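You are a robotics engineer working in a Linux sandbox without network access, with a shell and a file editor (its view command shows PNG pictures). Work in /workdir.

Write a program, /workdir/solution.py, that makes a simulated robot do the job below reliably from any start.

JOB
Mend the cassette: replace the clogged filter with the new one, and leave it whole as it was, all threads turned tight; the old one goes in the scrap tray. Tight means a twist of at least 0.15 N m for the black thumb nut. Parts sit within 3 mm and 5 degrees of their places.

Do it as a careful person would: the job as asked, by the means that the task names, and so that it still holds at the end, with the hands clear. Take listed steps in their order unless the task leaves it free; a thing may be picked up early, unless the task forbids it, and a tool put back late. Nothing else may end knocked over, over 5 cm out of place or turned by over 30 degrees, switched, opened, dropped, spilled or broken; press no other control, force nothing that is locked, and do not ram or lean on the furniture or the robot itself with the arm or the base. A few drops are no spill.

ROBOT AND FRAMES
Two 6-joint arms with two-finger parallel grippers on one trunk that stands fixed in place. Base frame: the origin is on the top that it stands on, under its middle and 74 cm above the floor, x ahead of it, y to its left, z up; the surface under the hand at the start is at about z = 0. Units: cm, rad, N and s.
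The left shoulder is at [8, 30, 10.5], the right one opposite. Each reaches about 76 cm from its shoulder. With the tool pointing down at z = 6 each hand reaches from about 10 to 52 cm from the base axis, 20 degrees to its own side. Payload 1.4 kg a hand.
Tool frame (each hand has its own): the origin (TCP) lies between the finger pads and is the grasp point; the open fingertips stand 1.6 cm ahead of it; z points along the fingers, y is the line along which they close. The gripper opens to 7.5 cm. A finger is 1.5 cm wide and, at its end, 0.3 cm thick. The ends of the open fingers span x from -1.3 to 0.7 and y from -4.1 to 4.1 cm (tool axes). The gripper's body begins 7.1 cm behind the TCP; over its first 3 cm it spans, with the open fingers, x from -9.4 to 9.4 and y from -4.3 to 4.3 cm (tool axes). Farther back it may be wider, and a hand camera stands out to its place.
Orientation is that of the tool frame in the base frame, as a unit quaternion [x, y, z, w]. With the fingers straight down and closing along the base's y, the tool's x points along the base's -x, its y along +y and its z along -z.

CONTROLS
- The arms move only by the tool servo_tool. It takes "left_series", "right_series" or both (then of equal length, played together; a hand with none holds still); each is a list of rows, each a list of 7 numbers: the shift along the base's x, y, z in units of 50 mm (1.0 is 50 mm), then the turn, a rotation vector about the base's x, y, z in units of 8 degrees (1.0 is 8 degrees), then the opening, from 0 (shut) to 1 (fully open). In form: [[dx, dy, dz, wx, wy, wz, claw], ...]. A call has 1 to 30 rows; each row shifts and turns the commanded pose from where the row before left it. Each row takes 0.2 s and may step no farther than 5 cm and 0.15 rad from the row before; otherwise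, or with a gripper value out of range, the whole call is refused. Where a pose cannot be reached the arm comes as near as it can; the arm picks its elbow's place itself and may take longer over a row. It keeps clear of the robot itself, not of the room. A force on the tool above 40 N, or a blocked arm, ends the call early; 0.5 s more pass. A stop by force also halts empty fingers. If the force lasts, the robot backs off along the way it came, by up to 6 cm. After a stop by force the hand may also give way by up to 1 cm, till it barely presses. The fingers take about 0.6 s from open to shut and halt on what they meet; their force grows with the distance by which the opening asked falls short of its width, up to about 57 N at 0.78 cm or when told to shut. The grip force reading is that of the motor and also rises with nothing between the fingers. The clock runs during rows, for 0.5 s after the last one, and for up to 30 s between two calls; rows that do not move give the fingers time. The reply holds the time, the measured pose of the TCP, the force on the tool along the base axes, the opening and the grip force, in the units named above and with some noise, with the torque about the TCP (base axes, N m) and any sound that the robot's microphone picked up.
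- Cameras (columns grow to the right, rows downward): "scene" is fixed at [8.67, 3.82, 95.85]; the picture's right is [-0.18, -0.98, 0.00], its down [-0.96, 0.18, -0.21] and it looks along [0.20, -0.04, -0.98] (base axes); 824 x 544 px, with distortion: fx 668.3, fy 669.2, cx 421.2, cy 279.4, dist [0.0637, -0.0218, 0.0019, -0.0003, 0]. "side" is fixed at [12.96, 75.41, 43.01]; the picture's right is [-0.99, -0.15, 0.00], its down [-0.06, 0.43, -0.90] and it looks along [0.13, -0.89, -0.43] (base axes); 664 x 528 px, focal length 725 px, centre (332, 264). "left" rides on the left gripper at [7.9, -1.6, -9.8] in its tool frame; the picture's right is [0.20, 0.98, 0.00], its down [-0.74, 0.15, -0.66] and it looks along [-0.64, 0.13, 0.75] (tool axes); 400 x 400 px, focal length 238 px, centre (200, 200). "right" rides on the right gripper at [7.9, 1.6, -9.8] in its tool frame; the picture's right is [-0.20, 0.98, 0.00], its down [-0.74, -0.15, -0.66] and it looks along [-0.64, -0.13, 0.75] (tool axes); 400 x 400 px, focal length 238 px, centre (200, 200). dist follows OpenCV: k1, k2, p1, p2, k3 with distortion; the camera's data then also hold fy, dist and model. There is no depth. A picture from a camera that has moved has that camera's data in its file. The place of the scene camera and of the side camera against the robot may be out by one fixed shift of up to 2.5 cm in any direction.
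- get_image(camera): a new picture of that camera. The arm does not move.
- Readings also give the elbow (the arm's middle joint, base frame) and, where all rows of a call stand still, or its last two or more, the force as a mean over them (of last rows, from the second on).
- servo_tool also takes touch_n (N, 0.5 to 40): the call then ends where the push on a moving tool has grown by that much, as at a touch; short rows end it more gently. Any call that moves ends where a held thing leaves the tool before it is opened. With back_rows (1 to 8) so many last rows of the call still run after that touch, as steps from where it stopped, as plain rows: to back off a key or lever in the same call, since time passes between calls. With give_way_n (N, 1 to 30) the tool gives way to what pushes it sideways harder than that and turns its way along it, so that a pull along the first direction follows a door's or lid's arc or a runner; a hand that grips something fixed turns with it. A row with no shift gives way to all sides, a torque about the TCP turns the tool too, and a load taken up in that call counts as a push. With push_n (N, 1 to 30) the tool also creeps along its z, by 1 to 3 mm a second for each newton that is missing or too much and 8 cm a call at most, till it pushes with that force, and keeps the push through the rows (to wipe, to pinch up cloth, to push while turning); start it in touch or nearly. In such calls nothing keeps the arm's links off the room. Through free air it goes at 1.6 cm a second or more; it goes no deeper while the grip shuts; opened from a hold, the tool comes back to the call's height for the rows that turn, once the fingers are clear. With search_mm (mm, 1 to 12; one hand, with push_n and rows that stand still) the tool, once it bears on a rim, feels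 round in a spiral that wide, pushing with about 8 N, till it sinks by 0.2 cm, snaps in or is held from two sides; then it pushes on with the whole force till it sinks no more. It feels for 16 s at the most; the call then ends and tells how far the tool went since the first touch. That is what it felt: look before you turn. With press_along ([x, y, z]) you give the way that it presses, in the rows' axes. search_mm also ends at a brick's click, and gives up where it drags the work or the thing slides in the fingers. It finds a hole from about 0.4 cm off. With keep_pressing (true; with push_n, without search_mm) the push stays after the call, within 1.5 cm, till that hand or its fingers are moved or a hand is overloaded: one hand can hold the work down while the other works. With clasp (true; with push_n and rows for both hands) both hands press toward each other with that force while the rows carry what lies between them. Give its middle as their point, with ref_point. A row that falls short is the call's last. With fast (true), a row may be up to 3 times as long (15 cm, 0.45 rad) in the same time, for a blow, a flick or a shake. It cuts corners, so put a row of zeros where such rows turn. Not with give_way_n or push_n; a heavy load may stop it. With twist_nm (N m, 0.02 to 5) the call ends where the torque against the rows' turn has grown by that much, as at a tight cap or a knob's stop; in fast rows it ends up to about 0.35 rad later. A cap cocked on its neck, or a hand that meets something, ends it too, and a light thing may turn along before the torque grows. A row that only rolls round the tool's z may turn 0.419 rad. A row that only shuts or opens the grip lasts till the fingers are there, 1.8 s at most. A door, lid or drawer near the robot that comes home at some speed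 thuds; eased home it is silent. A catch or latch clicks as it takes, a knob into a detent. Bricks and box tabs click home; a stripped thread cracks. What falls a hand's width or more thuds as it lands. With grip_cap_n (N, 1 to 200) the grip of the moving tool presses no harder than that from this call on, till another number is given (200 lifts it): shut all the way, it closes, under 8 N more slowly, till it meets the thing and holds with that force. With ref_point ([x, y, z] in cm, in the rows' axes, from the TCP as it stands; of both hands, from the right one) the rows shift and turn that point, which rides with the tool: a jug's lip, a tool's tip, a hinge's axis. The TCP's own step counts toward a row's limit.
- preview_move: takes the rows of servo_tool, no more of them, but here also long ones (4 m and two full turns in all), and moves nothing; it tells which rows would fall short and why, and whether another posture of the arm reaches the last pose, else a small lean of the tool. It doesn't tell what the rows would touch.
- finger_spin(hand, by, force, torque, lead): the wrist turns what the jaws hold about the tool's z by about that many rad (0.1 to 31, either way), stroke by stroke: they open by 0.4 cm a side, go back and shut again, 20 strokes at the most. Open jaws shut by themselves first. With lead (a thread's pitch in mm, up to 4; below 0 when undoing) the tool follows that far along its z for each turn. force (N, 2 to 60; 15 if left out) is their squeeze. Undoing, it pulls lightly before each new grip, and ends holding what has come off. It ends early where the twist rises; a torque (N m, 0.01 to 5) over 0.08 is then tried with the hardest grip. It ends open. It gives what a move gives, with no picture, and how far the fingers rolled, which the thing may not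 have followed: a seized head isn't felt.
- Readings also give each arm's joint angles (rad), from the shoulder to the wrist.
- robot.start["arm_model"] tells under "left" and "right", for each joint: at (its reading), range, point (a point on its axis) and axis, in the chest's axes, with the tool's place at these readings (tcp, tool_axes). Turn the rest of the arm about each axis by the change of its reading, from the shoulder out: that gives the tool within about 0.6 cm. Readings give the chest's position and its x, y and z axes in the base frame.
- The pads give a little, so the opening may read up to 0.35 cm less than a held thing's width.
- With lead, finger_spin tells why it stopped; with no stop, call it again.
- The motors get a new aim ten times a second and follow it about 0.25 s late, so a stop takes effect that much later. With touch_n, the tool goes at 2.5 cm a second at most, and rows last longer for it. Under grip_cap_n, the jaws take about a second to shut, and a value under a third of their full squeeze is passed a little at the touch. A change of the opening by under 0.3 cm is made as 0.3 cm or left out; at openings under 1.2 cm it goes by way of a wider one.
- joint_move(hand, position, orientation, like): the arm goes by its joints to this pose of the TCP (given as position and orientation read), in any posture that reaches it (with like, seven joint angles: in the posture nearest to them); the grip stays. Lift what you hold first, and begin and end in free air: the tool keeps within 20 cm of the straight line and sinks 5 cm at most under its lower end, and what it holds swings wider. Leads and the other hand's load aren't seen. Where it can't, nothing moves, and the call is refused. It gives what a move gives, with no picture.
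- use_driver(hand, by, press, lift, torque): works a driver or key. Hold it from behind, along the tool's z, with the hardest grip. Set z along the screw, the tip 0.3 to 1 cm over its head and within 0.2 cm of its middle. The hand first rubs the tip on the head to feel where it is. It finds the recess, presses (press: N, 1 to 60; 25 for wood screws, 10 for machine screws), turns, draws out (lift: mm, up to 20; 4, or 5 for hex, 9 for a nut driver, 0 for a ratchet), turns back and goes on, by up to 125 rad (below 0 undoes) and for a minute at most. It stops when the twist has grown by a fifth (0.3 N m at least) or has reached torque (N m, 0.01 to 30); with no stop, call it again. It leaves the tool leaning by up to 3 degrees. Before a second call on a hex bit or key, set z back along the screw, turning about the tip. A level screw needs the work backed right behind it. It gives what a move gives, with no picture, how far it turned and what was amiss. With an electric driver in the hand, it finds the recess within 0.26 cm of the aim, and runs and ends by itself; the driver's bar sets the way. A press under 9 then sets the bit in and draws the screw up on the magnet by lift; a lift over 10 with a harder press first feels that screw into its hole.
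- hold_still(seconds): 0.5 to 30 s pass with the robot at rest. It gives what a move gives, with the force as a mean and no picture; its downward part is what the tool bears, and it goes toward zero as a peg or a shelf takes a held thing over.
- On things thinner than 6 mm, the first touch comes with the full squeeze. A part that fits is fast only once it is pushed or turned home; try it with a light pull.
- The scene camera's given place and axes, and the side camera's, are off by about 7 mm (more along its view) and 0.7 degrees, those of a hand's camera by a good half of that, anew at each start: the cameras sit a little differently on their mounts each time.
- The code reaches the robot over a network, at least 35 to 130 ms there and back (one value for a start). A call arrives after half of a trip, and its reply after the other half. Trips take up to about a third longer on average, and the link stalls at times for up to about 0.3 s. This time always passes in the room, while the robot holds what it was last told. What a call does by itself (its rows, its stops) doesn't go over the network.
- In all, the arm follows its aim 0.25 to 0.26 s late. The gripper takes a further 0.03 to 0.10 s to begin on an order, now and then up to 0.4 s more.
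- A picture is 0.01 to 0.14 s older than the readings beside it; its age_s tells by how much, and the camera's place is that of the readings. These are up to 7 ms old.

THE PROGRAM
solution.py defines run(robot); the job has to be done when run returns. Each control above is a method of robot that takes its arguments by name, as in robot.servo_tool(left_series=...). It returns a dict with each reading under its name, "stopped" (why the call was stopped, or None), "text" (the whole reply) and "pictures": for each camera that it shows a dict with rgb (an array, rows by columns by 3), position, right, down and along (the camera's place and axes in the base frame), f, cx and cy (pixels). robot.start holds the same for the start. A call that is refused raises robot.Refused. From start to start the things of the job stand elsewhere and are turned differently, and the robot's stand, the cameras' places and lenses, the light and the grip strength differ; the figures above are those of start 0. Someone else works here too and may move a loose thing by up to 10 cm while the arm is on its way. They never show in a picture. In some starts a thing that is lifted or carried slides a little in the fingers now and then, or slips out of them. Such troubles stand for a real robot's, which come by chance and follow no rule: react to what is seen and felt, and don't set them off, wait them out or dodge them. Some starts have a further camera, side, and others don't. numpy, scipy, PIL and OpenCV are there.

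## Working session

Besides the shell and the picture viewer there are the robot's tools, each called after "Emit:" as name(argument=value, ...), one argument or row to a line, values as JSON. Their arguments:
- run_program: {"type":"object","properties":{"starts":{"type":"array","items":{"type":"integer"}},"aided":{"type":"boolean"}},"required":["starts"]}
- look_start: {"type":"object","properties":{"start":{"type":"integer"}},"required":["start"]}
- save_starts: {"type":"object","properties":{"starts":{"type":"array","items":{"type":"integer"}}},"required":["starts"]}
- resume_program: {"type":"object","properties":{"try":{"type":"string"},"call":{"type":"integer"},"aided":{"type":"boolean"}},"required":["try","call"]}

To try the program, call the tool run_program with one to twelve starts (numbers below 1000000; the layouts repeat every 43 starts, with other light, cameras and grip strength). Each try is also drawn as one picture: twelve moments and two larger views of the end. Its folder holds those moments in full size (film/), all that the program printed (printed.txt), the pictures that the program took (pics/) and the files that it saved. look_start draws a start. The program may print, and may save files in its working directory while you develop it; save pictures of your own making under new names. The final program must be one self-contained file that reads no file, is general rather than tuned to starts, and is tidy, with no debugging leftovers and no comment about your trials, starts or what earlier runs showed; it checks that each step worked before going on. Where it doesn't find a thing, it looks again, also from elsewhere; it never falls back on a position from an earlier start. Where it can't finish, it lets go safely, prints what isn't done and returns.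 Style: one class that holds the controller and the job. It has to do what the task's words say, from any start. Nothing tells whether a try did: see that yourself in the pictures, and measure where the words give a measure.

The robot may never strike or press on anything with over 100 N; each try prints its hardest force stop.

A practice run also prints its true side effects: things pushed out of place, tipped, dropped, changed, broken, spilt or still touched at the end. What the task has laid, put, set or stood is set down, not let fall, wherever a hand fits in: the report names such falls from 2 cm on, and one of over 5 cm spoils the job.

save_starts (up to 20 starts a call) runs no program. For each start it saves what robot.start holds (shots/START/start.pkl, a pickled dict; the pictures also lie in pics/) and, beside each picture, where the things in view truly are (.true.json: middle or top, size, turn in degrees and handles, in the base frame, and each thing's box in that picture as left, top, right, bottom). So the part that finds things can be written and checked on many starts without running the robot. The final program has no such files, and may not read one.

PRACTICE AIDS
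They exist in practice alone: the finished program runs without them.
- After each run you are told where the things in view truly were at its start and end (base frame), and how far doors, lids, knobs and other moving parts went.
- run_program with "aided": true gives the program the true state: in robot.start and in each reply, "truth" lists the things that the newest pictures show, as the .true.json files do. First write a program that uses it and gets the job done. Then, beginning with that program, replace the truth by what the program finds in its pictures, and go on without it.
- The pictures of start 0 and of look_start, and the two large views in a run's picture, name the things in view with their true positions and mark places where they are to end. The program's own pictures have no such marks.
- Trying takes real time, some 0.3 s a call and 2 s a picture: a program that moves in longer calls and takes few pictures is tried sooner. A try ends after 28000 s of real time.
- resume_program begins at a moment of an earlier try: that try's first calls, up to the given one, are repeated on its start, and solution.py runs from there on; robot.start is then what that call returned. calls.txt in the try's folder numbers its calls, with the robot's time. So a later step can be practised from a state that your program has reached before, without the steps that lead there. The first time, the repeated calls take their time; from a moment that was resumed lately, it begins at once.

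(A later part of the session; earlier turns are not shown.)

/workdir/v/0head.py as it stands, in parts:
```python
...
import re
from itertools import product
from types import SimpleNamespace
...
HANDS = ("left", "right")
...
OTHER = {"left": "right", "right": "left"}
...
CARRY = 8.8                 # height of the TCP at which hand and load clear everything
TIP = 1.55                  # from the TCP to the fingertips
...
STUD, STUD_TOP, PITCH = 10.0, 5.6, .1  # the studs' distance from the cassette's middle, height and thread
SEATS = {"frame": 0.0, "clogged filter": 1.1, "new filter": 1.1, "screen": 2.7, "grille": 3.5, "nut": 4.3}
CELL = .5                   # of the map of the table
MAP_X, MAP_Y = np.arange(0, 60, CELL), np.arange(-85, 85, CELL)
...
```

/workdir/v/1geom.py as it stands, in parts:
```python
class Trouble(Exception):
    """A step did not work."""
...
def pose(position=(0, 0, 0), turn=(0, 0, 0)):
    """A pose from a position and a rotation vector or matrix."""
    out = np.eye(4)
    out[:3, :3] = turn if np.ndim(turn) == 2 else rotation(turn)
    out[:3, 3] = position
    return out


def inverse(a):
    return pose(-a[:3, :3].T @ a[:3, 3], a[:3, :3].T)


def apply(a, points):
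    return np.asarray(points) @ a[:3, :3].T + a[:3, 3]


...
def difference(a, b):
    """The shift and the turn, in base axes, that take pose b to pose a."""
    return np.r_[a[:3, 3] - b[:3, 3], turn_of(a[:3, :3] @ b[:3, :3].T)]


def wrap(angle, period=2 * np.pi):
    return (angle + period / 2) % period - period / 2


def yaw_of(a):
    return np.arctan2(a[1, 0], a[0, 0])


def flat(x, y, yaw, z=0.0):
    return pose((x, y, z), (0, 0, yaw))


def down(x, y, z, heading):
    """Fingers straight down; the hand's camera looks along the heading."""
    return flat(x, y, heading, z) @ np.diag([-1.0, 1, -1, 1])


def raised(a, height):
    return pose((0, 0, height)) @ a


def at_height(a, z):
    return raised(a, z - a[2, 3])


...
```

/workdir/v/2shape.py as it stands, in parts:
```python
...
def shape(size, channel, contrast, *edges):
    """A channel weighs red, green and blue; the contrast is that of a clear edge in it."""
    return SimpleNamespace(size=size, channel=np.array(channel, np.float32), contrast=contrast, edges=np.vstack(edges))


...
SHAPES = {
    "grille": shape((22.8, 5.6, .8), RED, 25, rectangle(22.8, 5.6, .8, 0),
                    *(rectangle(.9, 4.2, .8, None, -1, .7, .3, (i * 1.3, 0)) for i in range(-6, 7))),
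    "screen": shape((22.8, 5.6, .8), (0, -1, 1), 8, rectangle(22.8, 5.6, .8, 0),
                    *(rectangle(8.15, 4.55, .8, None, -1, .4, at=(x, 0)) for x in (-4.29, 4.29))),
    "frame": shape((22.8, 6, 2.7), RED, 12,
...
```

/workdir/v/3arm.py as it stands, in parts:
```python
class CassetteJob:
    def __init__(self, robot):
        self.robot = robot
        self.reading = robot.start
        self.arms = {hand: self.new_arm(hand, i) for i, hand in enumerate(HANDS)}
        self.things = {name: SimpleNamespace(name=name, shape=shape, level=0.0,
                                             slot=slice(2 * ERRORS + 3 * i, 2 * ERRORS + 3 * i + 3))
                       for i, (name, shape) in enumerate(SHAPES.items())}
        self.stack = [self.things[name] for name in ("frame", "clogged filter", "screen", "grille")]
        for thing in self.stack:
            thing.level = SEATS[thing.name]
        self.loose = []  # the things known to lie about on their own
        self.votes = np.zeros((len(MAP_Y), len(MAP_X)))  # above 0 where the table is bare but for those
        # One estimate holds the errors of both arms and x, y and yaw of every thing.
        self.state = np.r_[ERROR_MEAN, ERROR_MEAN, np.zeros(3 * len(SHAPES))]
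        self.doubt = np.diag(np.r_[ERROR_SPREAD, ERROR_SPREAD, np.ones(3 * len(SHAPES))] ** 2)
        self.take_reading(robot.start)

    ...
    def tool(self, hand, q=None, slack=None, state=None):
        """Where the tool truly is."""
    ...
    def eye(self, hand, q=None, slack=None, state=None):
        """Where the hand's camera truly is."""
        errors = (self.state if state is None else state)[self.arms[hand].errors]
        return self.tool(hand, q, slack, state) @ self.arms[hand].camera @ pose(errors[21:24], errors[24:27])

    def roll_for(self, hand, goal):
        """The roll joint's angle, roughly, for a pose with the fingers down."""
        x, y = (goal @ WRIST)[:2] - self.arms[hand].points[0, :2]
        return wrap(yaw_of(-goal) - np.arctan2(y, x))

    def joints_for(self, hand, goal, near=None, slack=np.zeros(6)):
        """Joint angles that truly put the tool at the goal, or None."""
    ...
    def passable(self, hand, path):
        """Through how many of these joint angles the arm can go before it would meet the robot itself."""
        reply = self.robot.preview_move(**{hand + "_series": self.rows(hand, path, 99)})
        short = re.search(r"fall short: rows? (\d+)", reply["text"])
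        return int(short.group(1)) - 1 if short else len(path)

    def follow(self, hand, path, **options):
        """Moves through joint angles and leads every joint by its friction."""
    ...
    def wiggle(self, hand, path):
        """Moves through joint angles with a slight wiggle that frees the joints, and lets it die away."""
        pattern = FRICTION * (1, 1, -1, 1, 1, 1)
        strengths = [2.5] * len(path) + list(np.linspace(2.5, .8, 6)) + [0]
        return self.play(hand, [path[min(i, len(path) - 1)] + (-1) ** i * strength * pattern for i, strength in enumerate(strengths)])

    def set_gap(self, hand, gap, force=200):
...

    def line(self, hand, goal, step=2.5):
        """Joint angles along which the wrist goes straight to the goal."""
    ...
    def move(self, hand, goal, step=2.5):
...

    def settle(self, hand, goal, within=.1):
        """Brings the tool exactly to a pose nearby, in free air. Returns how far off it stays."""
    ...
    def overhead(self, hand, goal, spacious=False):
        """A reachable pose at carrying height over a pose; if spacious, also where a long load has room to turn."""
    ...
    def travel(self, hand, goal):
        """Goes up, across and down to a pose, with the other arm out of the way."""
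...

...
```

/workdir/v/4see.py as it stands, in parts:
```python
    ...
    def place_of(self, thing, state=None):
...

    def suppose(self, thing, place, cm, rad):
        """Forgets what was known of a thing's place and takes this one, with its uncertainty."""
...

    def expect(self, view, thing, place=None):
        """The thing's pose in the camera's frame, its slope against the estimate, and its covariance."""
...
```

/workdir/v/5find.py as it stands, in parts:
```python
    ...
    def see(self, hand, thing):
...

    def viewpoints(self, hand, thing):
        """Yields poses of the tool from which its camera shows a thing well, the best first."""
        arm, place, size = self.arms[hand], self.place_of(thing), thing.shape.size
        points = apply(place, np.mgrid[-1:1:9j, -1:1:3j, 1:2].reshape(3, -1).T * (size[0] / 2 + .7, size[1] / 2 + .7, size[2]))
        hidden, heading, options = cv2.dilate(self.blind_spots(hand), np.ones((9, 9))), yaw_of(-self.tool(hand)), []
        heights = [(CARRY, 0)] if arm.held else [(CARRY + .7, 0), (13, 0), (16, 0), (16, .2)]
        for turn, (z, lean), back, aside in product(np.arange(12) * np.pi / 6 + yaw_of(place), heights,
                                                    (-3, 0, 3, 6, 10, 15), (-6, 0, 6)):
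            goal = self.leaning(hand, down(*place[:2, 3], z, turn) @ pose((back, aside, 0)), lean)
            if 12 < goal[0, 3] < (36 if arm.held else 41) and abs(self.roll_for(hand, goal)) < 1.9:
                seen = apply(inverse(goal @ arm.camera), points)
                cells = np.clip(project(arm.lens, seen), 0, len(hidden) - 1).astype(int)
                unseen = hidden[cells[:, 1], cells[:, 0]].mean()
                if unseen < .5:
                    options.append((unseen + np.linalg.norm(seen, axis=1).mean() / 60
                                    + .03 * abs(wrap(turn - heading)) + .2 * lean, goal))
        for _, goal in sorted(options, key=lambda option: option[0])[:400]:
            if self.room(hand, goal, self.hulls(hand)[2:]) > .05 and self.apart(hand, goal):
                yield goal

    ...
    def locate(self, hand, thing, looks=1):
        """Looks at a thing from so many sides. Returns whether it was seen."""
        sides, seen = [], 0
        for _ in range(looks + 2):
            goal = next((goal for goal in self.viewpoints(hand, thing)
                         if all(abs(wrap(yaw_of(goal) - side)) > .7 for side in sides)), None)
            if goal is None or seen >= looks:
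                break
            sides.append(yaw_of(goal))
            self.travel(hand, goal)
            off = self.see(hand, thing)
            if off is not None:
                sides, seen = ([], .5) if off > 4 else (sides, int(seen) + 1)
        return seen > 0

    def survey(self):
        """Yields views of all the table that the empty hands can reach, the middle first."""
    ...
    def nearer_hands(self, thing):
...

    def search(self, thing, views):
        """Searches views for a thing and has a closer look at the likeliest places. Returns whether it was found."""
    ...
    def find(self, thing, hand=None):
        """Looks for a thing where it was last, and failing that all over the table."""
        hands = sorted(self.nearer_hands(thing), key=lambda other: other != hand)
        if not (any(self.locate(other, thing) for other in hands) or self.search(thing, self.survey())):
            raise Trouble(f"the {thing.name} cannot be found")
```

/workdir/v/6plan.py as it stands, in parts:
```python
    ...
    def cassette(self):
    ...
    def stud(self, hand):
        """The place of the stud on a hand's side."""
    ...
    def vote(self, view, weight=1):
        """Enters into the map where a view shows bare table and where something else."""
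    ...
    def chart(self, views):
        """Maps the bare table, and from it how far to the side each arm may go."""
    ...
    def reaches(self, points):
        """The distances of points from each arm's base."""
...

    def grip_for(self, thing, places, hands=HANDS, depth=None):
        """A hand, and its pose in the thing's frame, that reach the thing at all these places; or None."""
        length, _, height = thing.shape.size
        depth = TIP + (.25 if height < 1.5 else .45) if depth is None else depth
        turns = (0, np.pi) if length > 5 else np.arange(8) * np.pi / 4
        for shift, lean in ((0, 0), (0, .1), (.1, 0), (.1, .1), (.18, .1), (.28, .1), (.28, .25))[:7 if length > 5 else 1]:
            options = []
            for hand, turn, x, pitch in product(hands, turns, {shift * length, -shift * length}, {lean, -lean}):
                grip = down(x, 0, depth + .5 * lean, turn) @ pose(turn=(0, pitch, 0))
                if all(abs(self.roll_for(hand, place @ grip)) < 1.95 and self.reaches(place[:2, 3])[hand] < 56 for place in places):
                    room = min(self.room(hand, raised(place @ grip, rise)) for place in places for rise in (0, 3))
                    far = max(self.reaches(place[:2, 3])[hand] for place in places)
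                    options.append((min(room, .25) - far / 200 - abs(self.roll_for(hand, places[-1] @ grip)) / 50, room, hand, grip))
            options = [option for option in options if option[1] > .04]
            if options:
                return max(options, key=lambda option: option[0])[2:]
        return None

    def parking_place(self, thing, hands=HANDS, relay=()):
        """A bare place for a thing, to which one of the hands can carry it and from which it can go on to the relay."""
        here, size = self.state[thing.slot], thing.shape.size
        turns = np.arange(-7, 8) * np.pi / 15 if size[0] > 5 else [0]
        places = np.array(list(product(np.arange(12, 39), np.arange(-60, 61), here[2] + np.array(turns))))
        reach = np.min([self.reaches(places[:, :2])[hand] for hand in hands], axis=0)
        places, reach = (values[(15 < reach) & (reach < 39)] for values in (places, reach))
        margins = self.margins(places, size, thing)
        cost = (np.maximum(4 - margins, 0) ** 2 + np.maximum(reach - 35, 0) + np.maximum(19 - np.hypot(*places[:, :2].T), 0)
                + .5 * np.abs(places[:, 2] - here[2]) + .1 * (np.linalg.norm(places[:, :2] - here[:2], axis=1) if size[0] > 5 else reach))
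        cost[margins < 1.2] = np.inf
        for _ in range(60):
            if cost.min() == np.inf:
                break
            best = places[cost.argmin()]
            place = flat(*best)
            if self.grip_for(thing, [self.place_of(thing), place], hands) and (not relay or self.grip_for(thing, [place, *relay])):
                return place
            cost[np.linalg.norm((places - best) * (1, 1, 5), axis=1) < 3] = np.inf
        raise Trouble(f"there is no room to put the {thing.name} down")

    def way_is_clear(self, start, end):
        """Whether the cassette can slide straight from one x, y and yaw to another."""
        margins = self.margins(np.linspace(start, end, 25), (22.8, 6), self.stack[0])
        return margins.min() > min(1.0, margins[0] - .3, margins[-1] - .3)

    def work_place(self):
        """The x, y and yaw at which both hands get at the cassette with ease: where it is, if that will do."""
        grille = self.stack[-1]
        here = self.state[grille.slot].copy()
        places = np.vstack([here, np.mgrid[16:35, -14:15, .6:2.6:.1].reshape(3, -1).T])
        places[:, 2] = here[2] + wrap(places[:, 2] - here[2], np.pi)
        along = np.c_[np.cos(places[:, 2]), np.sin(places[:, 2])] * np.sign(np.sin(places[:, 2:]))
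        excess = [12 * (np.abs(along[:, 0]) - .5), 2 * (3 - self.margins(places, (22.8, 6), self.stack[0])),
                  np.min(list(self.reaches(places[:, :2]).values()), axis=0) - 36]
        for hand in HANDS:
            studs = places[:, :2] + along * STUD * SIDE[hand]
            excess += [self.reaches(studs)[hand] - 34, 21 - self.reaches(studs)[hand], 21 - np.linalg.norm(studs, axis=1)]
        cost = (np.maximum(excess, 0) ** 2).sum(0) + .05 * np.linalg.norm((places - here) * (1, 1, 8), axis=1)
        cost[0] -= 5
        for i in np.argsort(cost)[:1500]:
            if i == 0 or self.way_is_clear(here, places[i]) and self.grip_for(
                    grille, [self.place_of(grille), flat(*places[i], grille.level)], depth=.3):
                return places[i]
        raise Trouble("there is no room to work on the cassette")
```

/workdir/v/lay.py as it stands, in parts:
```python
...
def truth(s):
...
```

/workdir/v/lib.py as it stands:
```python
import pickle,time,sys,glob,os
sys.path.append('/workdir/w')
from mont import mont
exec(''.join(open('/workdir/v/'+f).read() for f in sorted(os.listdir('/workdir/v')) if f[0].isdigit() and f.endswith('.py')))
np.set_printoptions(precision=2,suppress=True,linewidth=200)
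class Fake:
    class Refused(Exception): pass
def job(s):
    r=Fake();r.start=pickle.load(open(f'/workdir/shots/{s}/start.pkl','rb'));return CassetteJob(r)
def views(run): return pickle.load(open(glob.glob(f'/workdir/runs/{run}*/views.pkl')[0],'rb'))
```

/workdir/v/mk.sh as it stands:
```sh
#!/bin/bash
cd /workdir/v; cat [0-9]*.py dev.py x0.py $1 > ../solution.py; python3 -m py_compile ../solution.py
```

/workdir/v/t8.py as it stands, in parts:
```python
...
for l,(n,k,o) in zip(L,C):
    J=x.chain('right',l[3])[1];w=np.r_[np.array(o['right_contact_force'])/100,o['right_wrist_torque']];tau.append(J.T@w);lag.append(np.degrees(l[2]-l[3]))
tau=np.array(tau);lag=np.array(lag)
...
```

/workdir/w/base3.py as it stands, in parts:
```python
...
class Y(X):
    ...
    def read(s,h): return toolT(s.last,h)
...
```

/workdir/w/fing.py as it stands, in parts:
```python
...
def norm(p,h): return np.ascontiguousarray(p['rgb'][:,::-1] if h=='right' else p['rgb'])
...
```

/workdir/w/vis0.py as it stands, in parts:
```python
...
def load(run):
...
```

```bash
cd /workdir/v; python3 - <<'E'
s=open('6plan.py').read()
a=s.index('    def grip_for(');b=s.index('    def way_is_clear')
s=s[:a]+'''    def carrier(self, thing):
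        return next((hand for hand, arm in self.arms.items() if arm.held is thing), None)

    def grips(self, thing, hands, depth):
        """Yields ever less handy sets of hands with their poses in the thing's frame."""
        length, hand = thing.shape.size[0], self.carrier(thing)
        if hand:
            yield [(hand, inverse(self.arms[hand].grasp))]
        elif length < 5:
            yield [(hand, down(0, 0, depth, turn)) for hand in hands for turn in np.arange(12) * np.pi / 6]
        else:
            for shift, lean in ((0, 0), (0, .1), (.1, 0), (.1, .1), (.18, .1), (.28, .1), (.28, .25)):
                yield [(hand, down(x * length, 0, depth + .5 * lean, turn) @ pose(turn=(0, pitch, 0)))
                       for hand, turn, x, pitch in product(hands, (0, np.pi), {shift, -shift}, {lean, -lean})]

    def plan(self, thing, targets, hands=HANDS, source=None, depth=None):
        """A hand and a grip that take a thing from where it lies to one of the targets, or None."""
        depth = TIP + (.25 if thing.shape.size[2] < 1.5 else .45) if depth is None else depth
        sources = [source] if source is not None else [] if self.carrier(thing) else [self.place_of(thing)]
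        for grips in self.grips(thing, hands, depth):
            options = []
            for (hand, grip), target in product(grips, targets):
                goals = [place @ grip for place in (*sources, target)]
                roll = max(abs(self.roll_for(hand, goal)) for goal in goals)
                far = max(self.reaches(goal[:2, 3])[hand] for goal in goals)
                room = min(self.room(hand, raised(goal, rise)) for goal in goals for rise in (0, 3)) if roll < 2 and far < 54 else -1
                if room > .04:
                    options.append(SimpleNamespace(hand=hand, grip=grip, target=target, merit=min(room, .2) - far / 150 - roll / 50))
            if options:
                return max(options, key=lambda option: option.merit)
        return None

    def parking_place(self, thing, hands=HANDS, onward=(), least=1.2):
        """A bare place to which one of the hands can carry a thing, and from which it can go onward; or None."""
        hand, size = self.carrier(thing), thing.shape.size
        now = self.tool(hand) @ self.arms[hand].grasp if hand else self.place_of(thing)
        here, hands = np.r_[now[:2, 3], yaw_of(now)], [hand] if hand else hands
        turns = np.arange(-7, 8) * np.pi / 15 if size[0] > 5 else np.zeros(1)
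        places = np.array(list(product(np.arange(12, 39), np.arange(-60, 61), here[2] + turns)))
        reach = np.min([self.reaches(places[:, :2])[hand] for hand in hands], axis=0)
        places, reach = (values[(15 < reach) & (reach < 39)] for values in (places, reach))
        margins = self.margins(places, size, thing)
        cost = (np.maximum(4 - margins, 0) ** 2 + np.maximum(reach - 35, 0) + np.maximum(19 - np.hypot(*places[:, :2].T), 0)
                + .5 * np.abs(places[:, 2] - here[2]) + .1 * (np.linalg.norm(places[:, :2] - here[:2], axis=1) if size[0] > 5 else reach))
        cost[margins < least] = np.inf
        for _ in range(60):
            if cost.min() == np.inf:
                break
            best = places[cost.argmin()]
            if self.plan(thing, [flat(*best)], hands) and (not onward or self.plan_empty_handed(thing, onward, flat(*best))):
                return flat(*best)
            cost[np.linalg.norm((places - best) * (1, 1, 5), axis=1) < 3] = np.inf
        return None

    def plan_empty_handed(self, thing, targets, source):
        return self.plan(SimpleNamespace(**vars(thing)), targets, source=source)

'''+s[b:]
s=s.replace('''self.way_is_clear(here, places[i]) and self.grip_for(
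                    grille, [self.place_of(grille), flat(*places[i], grille.level)], depth=.3):''','''self.way_is_clear(here, places[i]) and self.plan(grille, [flat(*places[i], grille.level)], depth=.3):''')
open('6plan.py','w').write(s)
s=open('5find.py').read()
s=s.replace('''    def viewpoints(self, hand, thing):
        """Yields poses of the tool from which its camera shows a thing well, the best first."""
        arm, place, size = self.arms[hand], self.place_of(thing), thing.shape.size
''','''    def viewpoints(self, hand, place, size):
        """Yields poses of the tool from which its camera shows a thing of this size well, the best first."""
        arm = self.arms[hand]
''').replace("self.viewpoints(hand, thing)","self.viewpoints(hand, self.place_of(thing), thing.shape.size)")
open('5find.py','w').write(s)
E
cat > 7hand.py <<'E'

    # ------------------------------------------------------------ handling things

    def persist(self, step, *arguments, tries=5):
        """Does a step, and begins it again from a fresh look when it goes wrong."""
        for left in reversed(range(tries)):
            try:
                return step(*arguments)
            except Trouble as trouble:
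                if not left:
                    raise
                print(f"Trying again: {trouble}.")

    def lose(self, hand):
        """Notes that the load has left the fingers."""
        arm = self.arms[hand]
        thing, arm.held = arm.held, None
        self.lay(thing, at_height(self.tool(hand) @ arm.grasp, 0), 3, .3)
        raise Trouble(f"the {thing.name} slipped out of the {hand} hand")

    def lay(self, thing, place, cm=.3, rad=.02):
        """Notes that a thing now lies about on its own."""
        self.suppose(thing, place, cm, rad)
        thing.level = place[2, 3]
        self.loose = [other for other in self.loose if other is not thing] + [thing]

    def descend(self, hand, goal, step=.2):
        """Goes gently down to a pose. Returns how far above it the tool stays."""
        count = 1 + int(np.linalg.norm(goal[:3, 3] - self.tool(hand)[:3, 3]) / step)
        self.wiggle(hand, list(np.linspace(self.arms[hand].q, self.line(hand, goal)[-1], count + 1)[1:]))
        return self.tool(hand)[2, 3] - goal[2, 3]

    def approach(self, hand, thing, aim):
        """Brings the open hand over the pose that aim() gives, and makes sure that the thing is still there."""
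        self.set_gap(hand, 7.5)
        for _ in range(3):
            over = self.overhead(hand, aim())
            if over is None:
                raise Trouble(f"the {hand} hand cannot get over the {thing.name}")
            self.travel(hand, over)
            off = self.see(hand, thing)
            if off is None:
                self.find(thing, hand)
            if off is None or off > 3:
                break
            if off < .8:
                return
        raise Trouble(f"the {thing.name} was not where it had been")

    def grasp(self, hand, goal, width, force):
        """Comes down around something of this width and closes on it."""
        self.set_gap(hand, max(width + 1.2, 4))
        self.move(hand, raised(goal, 2))
        self.settle(hand, raised(goal, 1.5), .2)
        if self.descend(hand, goal, .4) < .3 and self.settle(hand, goal, .15) < .4:
            if abs(self.set_gap(hand, 0, force) - width + .1) < .4:
                return
        self.let_go(hand, width)
        raise Trouble(f"the {hand} hand did not get its grip")

    def let_go(self, hand, width):
        """Opens the fingers a little and lifts them clear."""
        arm = self.arms[hand]
        arm.held, arm.clamping, arm.lag = None, False, np.zeros(6)
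        self.set_gap(hand, max(width + 1.0, 4))
        self.move(hand, raised(self.tool(hand), 2.2), .8)
        self.move(hand, self.overhead(hand, self.tool(hand)))
        self.set_gap(hand, 7.5)

    def take(self, thing, targets, hands=HANDS):
        """Takes a thing so that it can go to one of the targets, by way of the table if need be. Returns the plan."""
        plan = self.plan(thing, targets, hands)
        if plan is None:
            self.park(thing, onward=targets)
            plan = self.plan(thing, targets, hands)
        if plan is None:
            raise Trouble(f"the {thing.name} cannot be brought to its place")
        hand, arm = plan.hand, self.arms[plan.hand]
        if arm.held is not thing:
            self.approach(hand, thing, lambda: self.place_of(thing) @ plan.grip)
            goal = self.place_of(thing) @ plan.grip
            self.grasp(hand, goal, thing.shape.size[1], GRIP)
            self.lift(hand, thing, plan.grip)
        return plan

    def lift(self, hand, thing, grip):
        """Lifts a gripped thing straight off the cassette or the table."""
        arm, place = self.arms[hand], self.place_of(thing)
        rise = STUD_TOP + .6 - thing.level if thing is self.stack[-1] else 2
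        if thing is self.stack[-1]:
            self.stack.pop()
            self.suppose(self.stack[-1], place, .3, .02)
        self.loose = [other for other in self.loose if other is not thing]
        arm.held, arm.grasp = thing, inverse(grip)
        top = raised(place @ grip, rise)
        self.move(hand, top if self.room(hand, top) > 0 else self.overhead(hand, top), .5)
        self.move(hand, self.overhead(hand, top))
        if not self.photograph(hand).load_seen:
            print(f"The {thing.name} is felt in the fingers but not seen well.")

    def set_down(self, hand, place):
        arm = self.arms[hand]
        thing = arm.held
        self.travel(hand, self.overhead(hand, place @ inverse(arm.grasp)))
        self.photograph(hand)
        goal = place @ inverse(arm.grasp)
        self.move(hand, raised(goal, max(3.5 - place[2, 3], 1.5)))
        self.settle(hand, raised(goal, max(3.2 - place[2, 3], 1.2)), .25)
        if self.descend(hand, raised(goal, -.15), .4) > .6:
            self.move(hand, self.overhead(hand, goal))
            raise Trouble(f"something is under the {thing.name}")
        self.lay(thing, at_height(self.tool(hand) @ arm.grasp, place[2, 3]))
        self.let_go(hand, thing.shape.size[1])

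    def park(self, thing, hands=HANDS, onward=()):
        """Lays a thing on a bare part of the table; where room is short, the screen goes on the grille."""
        grille = self.things["grille"]
        may_stack = thing.name == "screen" and any(other is grille for other in self.loose) and not onward
        place = self.parking_place(thing, hands, onward, 2.4 if may_stack else 1.2)
        if place is None and not may_stack:
            raise Trouble(f"there is no room to put the {thing.name} down")
        if place is None:
            hand = self.take(thing, [raised(self.place_of(grille), .8)]).hand
            self.find(grille, hand)
            place = raised(self.place_of(grille), .8)
        else:
            hand = self.take(thing, [place], hands).hand
            for goal in islice(self.viewpoints(hand, place, thing.shape.size), 1):
                self.travel(hand, goal)
                self.vote(self.photograph(hand), 8)
            if self.margins([[*place[:2, 3], yaw_of(place)]], thing.shape.size)[0] < .7:
                raise Trouble(f"the place meant for the {thing.name} is not free")
        self.set_down(hand, place)

    def stir(self, hand, goal):
        """Rubs the load round and round on what it rests on, until it sinks. Returns whether it did."""
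        arm = self.arms[hand]
        for inner, outer in ((.05, .2), (.2, .35)):
            path, q = [], arm.q
            for i, radius in enumerate(np.linspace(inner, outer, 22)):
                q = self.joints_for(hand, pose((radius * np.cos(i * .6), radius * np.sin(i * .6), 0)) @ goal, q)
                path.append(q)
            self.wiggle(hand, path + [self.joints_for(hand, goal, q)])
            if self.sunk(hand, goal):
                return True
        return False

    def sunk(self, hand, goal):
        """Whether both ends of the load have come down as far as they would with the tool at the goal."""
        arm = self.arms[hand]
        meant = goal @ arm.grasp
        self.photograph(hand)
        ends = np.outer((-1, 1), (arm.held.shape.size[0] / 2 - 1.3, 0, 0))
        return (apply(self.tool(hand) @ arm.grasp, ends) - apply(meant, ends))[:, 2].max() < .25

    def guide_home(self, hand, seat, entry):
        """Lowers the load into a seat whose guides it meets at the height entry above it."""
        arm = self.arms[hand]
        self.travel(hand, raised(seat @ inverse(arm.grasp), entry + 1.2))
        self.photograph(hand)
        goal = seat @ inverse(arm.grasp)
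        self.settle(hand, raised(goal, entry + .35), .08)
        for height in (entry - .5, -.1) if entry > 1 else (0,):
            self.descend(hand, raised(goal, height))
            if not (self.sunk(hand, raised(goal, max(height, 0))) or self.stir(hand, raised(goal, height))):
                self.move(hand, raised(goal, entry + 1.2), .5)
                raise Trouble(f"the {arm.held.name} did not go home")
            goal = seat @ inverse(arm.grasp)

    def build_in(self, thing):
        """Puts the next layer into the cassette."""
        below, level = self.stack[-1], SEATS[thing.name]
        turns = [flat(0, 0, turn, level) for turn in ((0, np.pi) if "filter" in thing.name else (0,))]
        plan = self.take(thing, [self.cassette() @ turn for turn in turns])
        turn = min(turns, key=lambda turn: np.abs(self.cassette() @ turn - plan.target).sum())
        if not self.locate(plan.hand, below, 2):
            self.find(below)
        seat = self.cassette() @ turn
        self.guide_home(plan.hand, seat, (SEATS["screen"] if "filter" in thing.name else STUD_TOP) - level)
        self.let_go(plan.hand, thing.shape.size[1])
        thing.level = level
        self.suppose(thing, self.cassette(), .25, .015)
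        self.stack.append(thing)

    def discard(self, thing):
        tray = self.things["tray"]

        def targets():
            return [self.place_of(tray) @ flat(0, 0, turn, .4) for turn in (0, np.pi)]

        self.find(tray, self.take(thing, targets()).hand)
        plan = self.take(thing, targets())
        self.set_down(plan.hand, plan.target)

    def shift_cassette(self, end):
        """Slides the cassette to an x, y and yaw, just skimming the table."""
        grille = self.stack[-1]
        plan = self.plan(grille, [flat(*end, grille.level)], depth=.3)
        if plan is None:
            raise Trouble("the cassette cannot be moved")
        hand, arm = plan.hand, self.arms[plan.hand]
        self.approach(hand, grille, lambda: self.place_of(grille) @ plan.grip)
        start = self.state[grille.slot].copy()
        self.grasp(hand, self.place_of(grille) @ plan.grip, 5.6, 40)
        path = [arm.q]
        for place in np.linspace(start, end, 3 + int(np.linalg.norm((end - start) * (1, 1, 11)) / .8)):
            path.append(self.joints_for(hand, flat(*place, grille.level + .4) @ plan.grip, path[-1]))
            if path[-1] is None:
                path.pop()
                break
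        self.follow(hand, path[1:])
        self.descend(hand, at_height(self.tool(hand), grille.level + plan.grip[2, 3] - .1))
        self.suppose(grille, self.tool(hand) @ inverse(plan.grip), .6, .05)
        self.let_go(hand, 5.6)
        self.find(grille, hand)
        if np.linalg.norm((self.state[grille.slot] - end) * (1, 1, 10)) > 1.5:
            raise Trouble("the cassette did not get to its place")
E
cat > 8nuts.py <<'E'

    # ------------------------------------------------------------ the thumb nuts

    def at_stud(self, hand, roll, z=NUT_GRIP):
        """The hand's pose at the stud on its side; the roll counts from the arm's own direction."""
        x, y = self.stud(hand)
        bearing = np.arctan2(y - self.arms[hand].points[0, 1], x - self.arms[hand].points[0, 0])
        return down(x, y, z, bearing + roll)

    def roll_at_stud(self, hand):
        return wrap(yaw_of(self.tool(hand)) - yaw_of(self.at_stud(hand, 0)))

    def arc(self, hand, start, end, z, step=.14):
        """Joint angles that turn the hand about its stud, as far as they can."""
        path, limits = [self.arms[hand].q], self.arms[hand].limits
        for roll in np.linspace(start, end, 2 + int(abs(end - start) / step))[1:]:
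            q = self.joints_for(hand, self.at_stud(hand, roll, z + (roll - start) * PITCH / (2 * np.pi)), path[-1])
            if q is None or min((q - limits[:, 0]).min(), (limits[:, 1] - q).min()) < .05:
                break
            path.append(q)
        return path[1:]

    def stroke_range(self, hand):
        """The least and the greatest roll to which the hand can turn where it now is, at its stud."""
        now, z, rolls = self.roll_at_stud(hand), self.tool(hand)[2, 3], []
        for way in (-1, 1):
            path = self.arc(hand, now, now + way * 3.9, z)
            free = self.passable(hand, path) if path else 0
            clear = [self.room(hand, self.tool(hand, q)) > 0 for q in path[:free]] + [False]
            rolls.append(now + way * 3.9 / 28 * (clear.index(False) - (free < len(path))))
        if rolls[1] - rolls[0] < 1:
            raise Trouble(f"the {hand} hand has no room to turn its nut")
        return rolls

    def clamp(self, hand, width):
        """Holds the cassette still by the nut or the bare stud on a hand's side, with the wrist turned away."""
        if self.arms[hand].clamping:
            return
        outward = self.stud(hand) - self.cassette()[:2, 3]
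        best = wrap(np.arctan2(outward[1], outward[0]) - yaw_of(-self.at_stud(hand, 0)))
        rolls = [roll for roll in np.arange(-1.9, 1.95, .1) if self.room(hand, self.at_stud(hand, roll, CARRY)) > .08]
        if not rolls:
            raise Trouble(f"the {hand} hand cannot reach the cassette")
        roll = min(rolls, key=lambda roll: abs(roll - best))
        self.approach(hand, self.stack[-1], lambda: self.at_stud(hand, roll))
        self.grasp(hand, self.at_stud(hand, roll), width, 30)
        self.arms[hand].clamping, self.arms[hand].lag = True, np.zeros(6)
        self.suppose(self.stack[-1], self.cassette(), .2, .015)

    def turn_to(self, hand, roll, z, **options):
        """Turns the hand about its stud. Returns by how much it truly turned."""
        start = self.roll_at_stud(hand)
        path = self.arc(hand, start, roll, z, STRIDE)
        if path:
            self.follow(hand, path, **options)
        return self.roll_at_stud(hand) - start

    def unscrew(self, hand, other_width):
        """Takes off the nut on a hand's side, and ends holding it."""
        nut, grille = self.things[hand + " nut"], self.stack[-1]
        self.clamp(OTHER[hand], other_width)
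        self.approach(hand, grille, lambda: self.at_stud(hand, 0))
        self.grasp(hand, self.at_stud(hand, 0, NUT_GRIP + self.undone[hand] * PITCH / (2 * np.pi)), 2.6, 200)
        low, high = self.stroke_range(hand)
        needed = max(THREAD + 3, self.undone[hand] + 6)
        for _ in range(60):
            z = NUT_GRIP + min(self.undone[hand], THREAD) * PITCH / (2 * np.pi)
            self.undone[hand] += self.turn_to(hand, high, z, fast=True)
            if self.undone[hand] > needed:
                break
            self.set_gap(hand, 4.2)
            self.turn_to(hand, max(low, high - 1 - needed + self.undone[hand]), z, fast=True)
            if abs(self.set_gap(hand, 0, 30) - 2.5) > .4:
                self.let_go(hand, 2.6)
                raise Trouble(f"the {hand} hand lost its nut")
        self.turn_to(hand, 0, z)
        seat = self.at_stud(hand, self.roll_at_stud(hand), z)
        self.set_gap(hand, 4.2)
        self.settle(hand, seat, .1)
        self.set_gap(hand, 0, GRIP)
        self.move(hand, raised(seat, 2), .4)
        self.arms[hand].held, self.arms[hand].grasp = nut, inverse(down(0, 0, NUT_GRIP - SEATS["nut"], 0))
        view = self.photograph(hand)
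        guess, _, spread = self.expect(view, grille)
        fit = self.fit(view, grille, guess, spread)
        if fit.share < .84 or not view.load_seen:
            self.arms[hand].held = None
            self.descend(hand, seat)
            self.let_go(hand, 2.6)
            raise Trouble(f"the {nut.name} has not come off")

    def twist(self, hand):
        return self.reading[hand + "_wrist_torque"][2]

    def screw_on(self, hand, other_width):
        """Puts the nut on a hand's side on its stud, runs it down and tightens it."""
        nut, grille = self.things[hand + " nut"], self.stack[-1]
        start = SEATS["nut"] + THREAD * PITCH / (2 * np.pi)
        self.clamp(OTHER[hand], other_width)
        targets = [self.at_stud(hand, 0, start) @ inverse(down(0, 0, 0, turn)) for turn in np.arange(12) * np.pi / 6]
        self.take(nut, targets, [hand])
        if not self.locate(hand, grille, 2):
            raise Trouble("the cassette was not where it had been")
        self.guide_home(hand, self.at_stud(hand, 0, start) @ inverse(down(0, 0, 0, 0)) @ flat(0, 0, yaw_of(inverse(down(0, 0, 0, 0)) @ inverse(self.arms[hand].grasp)) * 0
                        + yaw_of(down(0, 0, 0, 0) @ self.arms[hand].grasp)), STUD_TOP - start)
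        self.arms[hand].held = None
        low, high = self.stroke_range(hand)
        done = 0
        for _ in range(60):
            z = NUT_GRIP + max(THREAD - done, 0) * PITCH / (2 * np.pi)
            done -= self.turn_to(hand, low, z - .1, fast=True, twist_nm=.25)
            self.note(hand, done)
            if abs(self.twist(hand)) > .3 or self.reading["stopped"] or done > 60:
                break
            self.set_gap(hand, 4.2)
            self.turn_to(hand, high, z, fast=True)
            self.set_gap(hand, 0, 30)
E
python3 - <<'E'
s=open('/workdir/v/0head.py').read()
s=s.replace('import product','import islice, product').replace('CELL = .5 ','''THREAD = 39.0               # the turn of a nut from tight to free
NUT_GRIP = 6.15             # height of the TCP at a tight nut
GRIP = 20                   # the force (N) with which parts are carried
STRIDE = .28
CELL = .5 ''')
open('/workdir/v/0head.py','w').write(s)
s=open('/workdir/v/3arm.py').read()
s=s.replace("        self.loose = []","        self.undone = dict.fromkeys(HANDS, 0.0)  # how far each nut has been unscrewed\n        self.loose = []")
open('/workdir/v/3arm.py','w').write(s)
E
cat > 9job.py <<'E'

    # ------------------------------------------------------------ the job

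    def get_to_know_the_table(self):
        grille = self.stack[-1]
        if not self.search(grille, self.survey()):
            raise Trouble("the cassette cannot be found")
        for hand in self.nearer_hands(grille):
            self.locate(hand, grille, 3)
        views = list(self.survey())
        self.chart(views)
        for thing in (self.things["new filter"], self.things["tray"]):
            if not (self.search(thing, views) or self.search(thing, self.survey())):
                raise Trouble(f"the {thing.name} cannot be found")
            self.lay(thing, self.place_of(thing))
        self.chart(views)

    def make_ready(self):
        """Brings the cassette to where both hands get at it."""
        grille = self.stack[-1]
        self.find(grille)
        place = self.work_place()
        if not np.allclose(place, self.state[grille.slot]):
            self.shift_cassette(place)
        for hand in HANDS:
            self.locate(hand, grille, 3)
E
cat > dev.py <<'E'


import pickle, time
np.set_printoptions(precision=2,suppress=True,linewidth=200)
_out=open('dbg.txt','a')
def dbg(*a):
    _out.write(' '.join(('%.2f'%v if isinstance(v,(float,np.floating)) else str(v)) for v in a)+'\n');_out.flush()
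print=lambda *a: dbg('PRINT',*a)
D6=np.array([1,1,1,57.3,57.3,57.3])
def xyt(T): return np.r_[T[:3,3],np.degrees(yaw_of(T))]
class Spy:
    def __init__(s,r): s.r=r;s.start=r.start;s.log=[];s.Refused=r.Refused;s.truth={};s.note(r.start);s.n=0
    def note(s,o):
        for t in o.get('truth',[]):
            if 'centre' in t and 'nut' not in t['name']: s.truth[t['name']]=t
        nuts=[t for t in o.get('truth',[]) if 'nut' in t['name']]
        if nuts: s.truth['nuts']=nuts
    def __getattr__(s,n):
        def f(**k):
            o=getattr(s.r,n)(**k);s.log.append((n,'',k,o));s.note(o);s.n+=n!='preview_move'
            odd={a:b for a,b in o.items() if n=='servo_tool' and (a=='stopped' and b or 'sound' in a or 'heard' in a or 'reach' in a or 'leant' in a)}
            if odd: dbg('   !!',s.n,o['time_s'],odd)
            return o
        return f
def fmt(a):
    if isinstance(a,SimpleNamespace): return getattr(a,'name',None) or (a.hand+' '+str(xyt(a.grip)) if hasattr(a,'grip') else 'view')
    if isinstance(a,np.ndarray): return str(xyt(a) if a.shape==(4,4) else a)
    if isinstance(a,(float,np.floating)): return '%.2f'%a
    return str(a) if isinstance(a,(str,int,bool,np.bool_)) or a is None else '..'
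class Dev(CassetteJob):
    def __init__(s,robot):
        s.views=[];s.spy=Spy(robot);s.depth=0
        if RESUME is None: CassetteJob.__init__(s,s.spy)
        else:
            import glob
            d=pickle.load(open(glob.glob(f'/workdir/runs/{RESUME[0]}/marks.pkl')[0],'rb'))[RESUME[1]]
            s.__dict__.update(d['job']);s.robot=s.spy;s.spy.n=d['n'];s.depth=0
            for n,t in s.things.items(): t.shape=SHAPES[n]
        s.marks={}
    def mark(s,name):
        d={k:v for k,v in s.__dict__.items() if k not in('robot','spy','views','marks')}
        for t in s.things.values(): t.shape=None
        s.marks[name]=dict(job=pickle.loads(pickle.dumps(d)),n=s.spy.n);dbg('MARK',name,'call',s.spy.n,'t',s.reading['time_s'])
        for n,t in s.things.items(): t.shape=SHAPES[n]
    def photograph(s,h):
        g=s.arms[h].grasp if s.arms[h].held else None
        v=CassetteJob.photograph(s,h)
        if g is not None: dbg(' '*s.depth+'  grasp',len(s.views),v.load_seen,difference(inverse(g)@s.arms[h].grasp,np.eye(4))*D6)
        s.views.append(dict(n=s.spy.n,hand=h,picture=v.picture,hidden=v.hidden,gap=s.reading[h+'_finger_gap'],eye=s.eye(h),tool=s.tool(h),q=v.q,slack=v.slack,state=s.state.copy(),truth=dict(s.spy.truth),grasp=s.arms[h].grasp,held=s.arms[h].held and s.arms[h].held.name,levels={n:t.level for n,t in s.things.items()}))
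        return v
    def learn(s,fit,guess,slope,spread):
        dbg(' '*s.depth+'  learn',len(s.views)-1,'shown',fit.shown.mean(),'share',fit.share,'u %.0f'%fit.surprise,difference(inverse(guess)@fit.pose,np.eye(4))*D6)
        CassetteJob.learn(s,fit,guess,slope,spread)
    def note(s,h,*a): s.show(h,' '.join(map(fmt,a)))
    def show(s,h,tag=''):
        o=s.reading;T=s.tool(h)
        dbg(' '*s.depth,tag,'t',o['time_s'],T[:3,3],'tilt',np.degrees(T[:2,2]),'head %.1f'%np.degrees(yaw_of(-T)),'F',np.array(o[h+'_contact_force']),'T',np.array(o[h+'_wrist_torque']),'gap',o[h+'_finger_gap'],o[h+'_finger_force'])
    def tr(s,*names):
        T=s.spy.truth
        dbg('    truth',[(t['name'][:5],*t['centre'],t['yaw'],t['tilt']) for n in names for k in T if n in k for t in (T[k] if k=='nuts' else [T[k]])])
    def save(s):
        pickle.dump(s.marks,open('marks.pkl','wb'));pickle.dump(s.views,open('views.pkl','wb'))
        pickle.dump([(n,k,{a:b for a,b in o.items() if a not in('pictures','text','truth')}) for n,_,k,o in s.spy.log],open('calls.pkl','wb'))
def traced(name,enter):
    def f(s,*a,**k):
        head=' '*s.depth+name+' '+' '.join(map(fmt,a))
        if enter: dbg(head,'@',s.spy.n,s.reading['time_s'])
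        s.depth+=1
        try: r=getattr(CassetteJob,name)(s,*a,**k)
        finally: s.depth-=1
        if not enter: dbg(head,'->',fmt(r) if not isinstance(r,list) else np.array(r))
        return r
    setattr(Dev,name,f)
for n in 'search find locate take grasp set_down park guide_home build_in discard shift_cassette clamp unscrew screw_on stir'.split(): traced(n,True)
for n in 'recognise settle descend sunk parking_place work_place stroke_range'.split(): traced(n,False)
def run(robot):
    x=Dev(robot)
    try: exp(x)
    except Exception:
        import traceback;dbg(traceback.format_exc())
    finally: x.save()
E
cat > x0.py <<'E'
E
cat > x8.py <<'E'
RESUME=None
def exp(x):
    th=x.things
    x.get_to_know_the_table();x.mark('known')
    dbg({n:x.state[t.slot]*[1,1,57.3] for n,t in th.items() if n in('grille','tray','new filter')},[a.bound for a in x.arms.values()])
    x.persist(x.make_ready);x.mark('ready')
    for h,w in(('left',2.6),('right',.6)):
        x.persist(x.unscrew,h,w);x.mark('off '+h);x.let_go(OTHER[h],w)
        x.persist(x.park,th[h+' nut'],[h]);x.mark('parked '+h)
    for n in('grille','screen'): x.persist(x.park,th[n]);x.mark(n)
    x.persist(x.discard,th['clogged filter']);x.mark('discarded')
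E
./mk.sh x8.py; sed -i 's/runs\/{run}\*\/views/runs\/{run}\/views/' lib.py
```

```text
(no output)
```

Emit:
run_program(
  starts=[0,21],
  aided=true,
)

```text
start 0: the program ran to its end; ended at 432 s after 231 calls; force stops 0; side effects: fc nut1 is still touched; picture: runs/025_start0/film.png
truly, at the start (base frame, cm): cassette frame middle [27.4, 0.0, 2.8], turned -112.0 degrees; carbon pad middle [27.4, 0.0, 0.7], turned -112.0 degrees; new filter middle [32.1, 24.4, 0.8], turned -151.0 degrees; dust screen middle [27.4, 0.0, 3.1], turned -112.0 degrees; grille middle [27.4, 0.0, 3.9], turned -112.0 degrees; black thumb nut middle [31.2, 9.3, 5.0], turned -112.0 degrees; black thumb nut middle [23.5, -9.2, 5.0], turned -112.0 degrees; clogged filter middle [27.4, 0.0, 1.9], turned -112.0 degrees; scrap tray top [33.5, -22.3, 0.4], turned -94.0 degrees; scrap tray middle [33.5, -22.3, 1.4], turned -94.0 degrees; battery lid middle [33.7, 44.2, 1.7], turned -90.0 degrees; parts board middle [27.9, 49.2, 0.8], turned -90.0 degrees; circuit board middle [30.9, 54.3, 2.1], turned -92.0 degrees; filter cassette leaflet middle [60.8, 6.0, 13.3], turned -92.0 degrees; key mat middle [21.1, 54.4, 1.2], turned -90.0 degrees; remote control leaflet middle [53.3, 66.0, 13.3], turned -90.0 degrees
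truly, at the end (base frame, cm): cassette frame middle [28.0, 0.0, 2.8], turned -117.0 degrees; carbon pad middle [28.0, 0.1, 0.7], turned -117.0 degrees; new filter middle [32.1, 24.4, 0.8], turned -151.0 degrees; dust screen middle [28.0, 0.0, 3.1], turned -117.0 degrees; grille middle [28.0, 0.0, 3.9], turned -117.0 degrees; black thumb nut middle [33.7, 8.7, 5.5], turned -43.0 degrees; black thumb nut middle [23.5, -8.9, 5.0], turned -127.0 degrees; clogged filter middle [28.0, 0.1, 1.9], turned -117.0 degrees; scrap tray middle [33.5, -22.3, 1.4], turned -94.0 degrees; filter cassette leaflet middle [60.8, 6.0, 13.3], turned -92.0 degrees; black battery middle [26.9, 42.0, 1.5], turned -90.0 degrees; battery lid middle [33.7, 44.2, 1.7], turned -90.0 degrees; infrared window middle [20.3, 44.2, 1.4], turned -87.0 degrees; black battery middle [26.9, 46.4, 1.5], turned -90.0 degrees; parts board middle [27.9, 49.2, 0.8], turned -90.0 degrees

start 21: the program ran to its end; ended at 276 s after 177 calls; force stops 0; side effects: fc nut1 is still touched; picture: runs/025_start21/film.png
truly, at the start (base frame, cm): cassette frame middle [23.6, 14.6, 2.8], turned -45.0 degrees; carbon pad middle [23.6, 14.6, 0.7], turned -45.0 degrees; new filter middle [27.7, 31.5, 0.8], turned -17.0 degrees; dust screen middle [23.6, 14.6, 3.1], turned -45.0 degrees; grille middle [23.6, 14.6, 3.9], turned -45.0 degrees; black thumb nut middle [16.5, 21.7, 5.0], turned -45.0 degrees; black thumb nut middle [30.6, 7.5, 5.0], turned -45.0 degrees; clogged filter middle [23.6, 14.6, 1.9], turned -45.0 degrees; scrap tray top [28.9, -10.1, 0.4], turned -89.0 degrees; black battery middle [31.9, 42.0, 1.5], turned -90.0 degrees; battery lid middle [38.7, 44.2, 1.7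], turned -90.0 degrees; black battery middle [31.9, 46.4, 1.5], turned -90.0 degrees; infrared window middle [25.3, 44.2, 1.4], turned -87.0 degrees; parts board middle [32.9, 49.2, 0.8], turned -90.0 degrees; scrap tray middle [28.9, -10.1, 1.4], turned -89.0 degrees; filter cassette leaflet middle [58.3, 5.6, 13.3], turned -81.0 degrees
truly, at the end (base frame, cm): cassette frame middle [22.8, 10.5, 2.8], turned -97.0 degrees; carbon pad middle [22.8, 10.5, 0.7], turned -97.0 degrees; new filter middle [27.7, 31.5, 0.8], turned -17.0 degrees; dust screen middle [22.8, 10.5, 3.1], turned -97.0 degrees; grille middle [22.8, 10.5, 3.9], turned -97.0 degrees; black thumb nut middle [24.1, 20.4, 5.0], turned -97.0 degrees; black thumb nut middle [21.5, 0.6, 5.0], turned -98.0 degrees; clogged filter middle [22.8, 10.5, 1.9], turned -97.0 degrees; scrap tray top [28.9, -10.1, 0.4], turned -89.0 degrees; scrap tray middle [28.9, -10.1, 1.4], turned -89.0 degrees; black battery middle [31.9, 42.0, 1.5], turned -90.0 degrees; black battery middle [31.9, 46.4, 1.5], turned -90.0 degrees; battery lid middle [38.7, 44.2, 1.7], turned -90.0 degrees; parts board middle [32.9, 49.2, 0.8], turned -90.0 degrees; key mat middle [26.1, 54.4, 1.2], turned -90.0 degrees; circuit board middle [35.9, 54.3, 2.1], turned -92.0 degrees
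```

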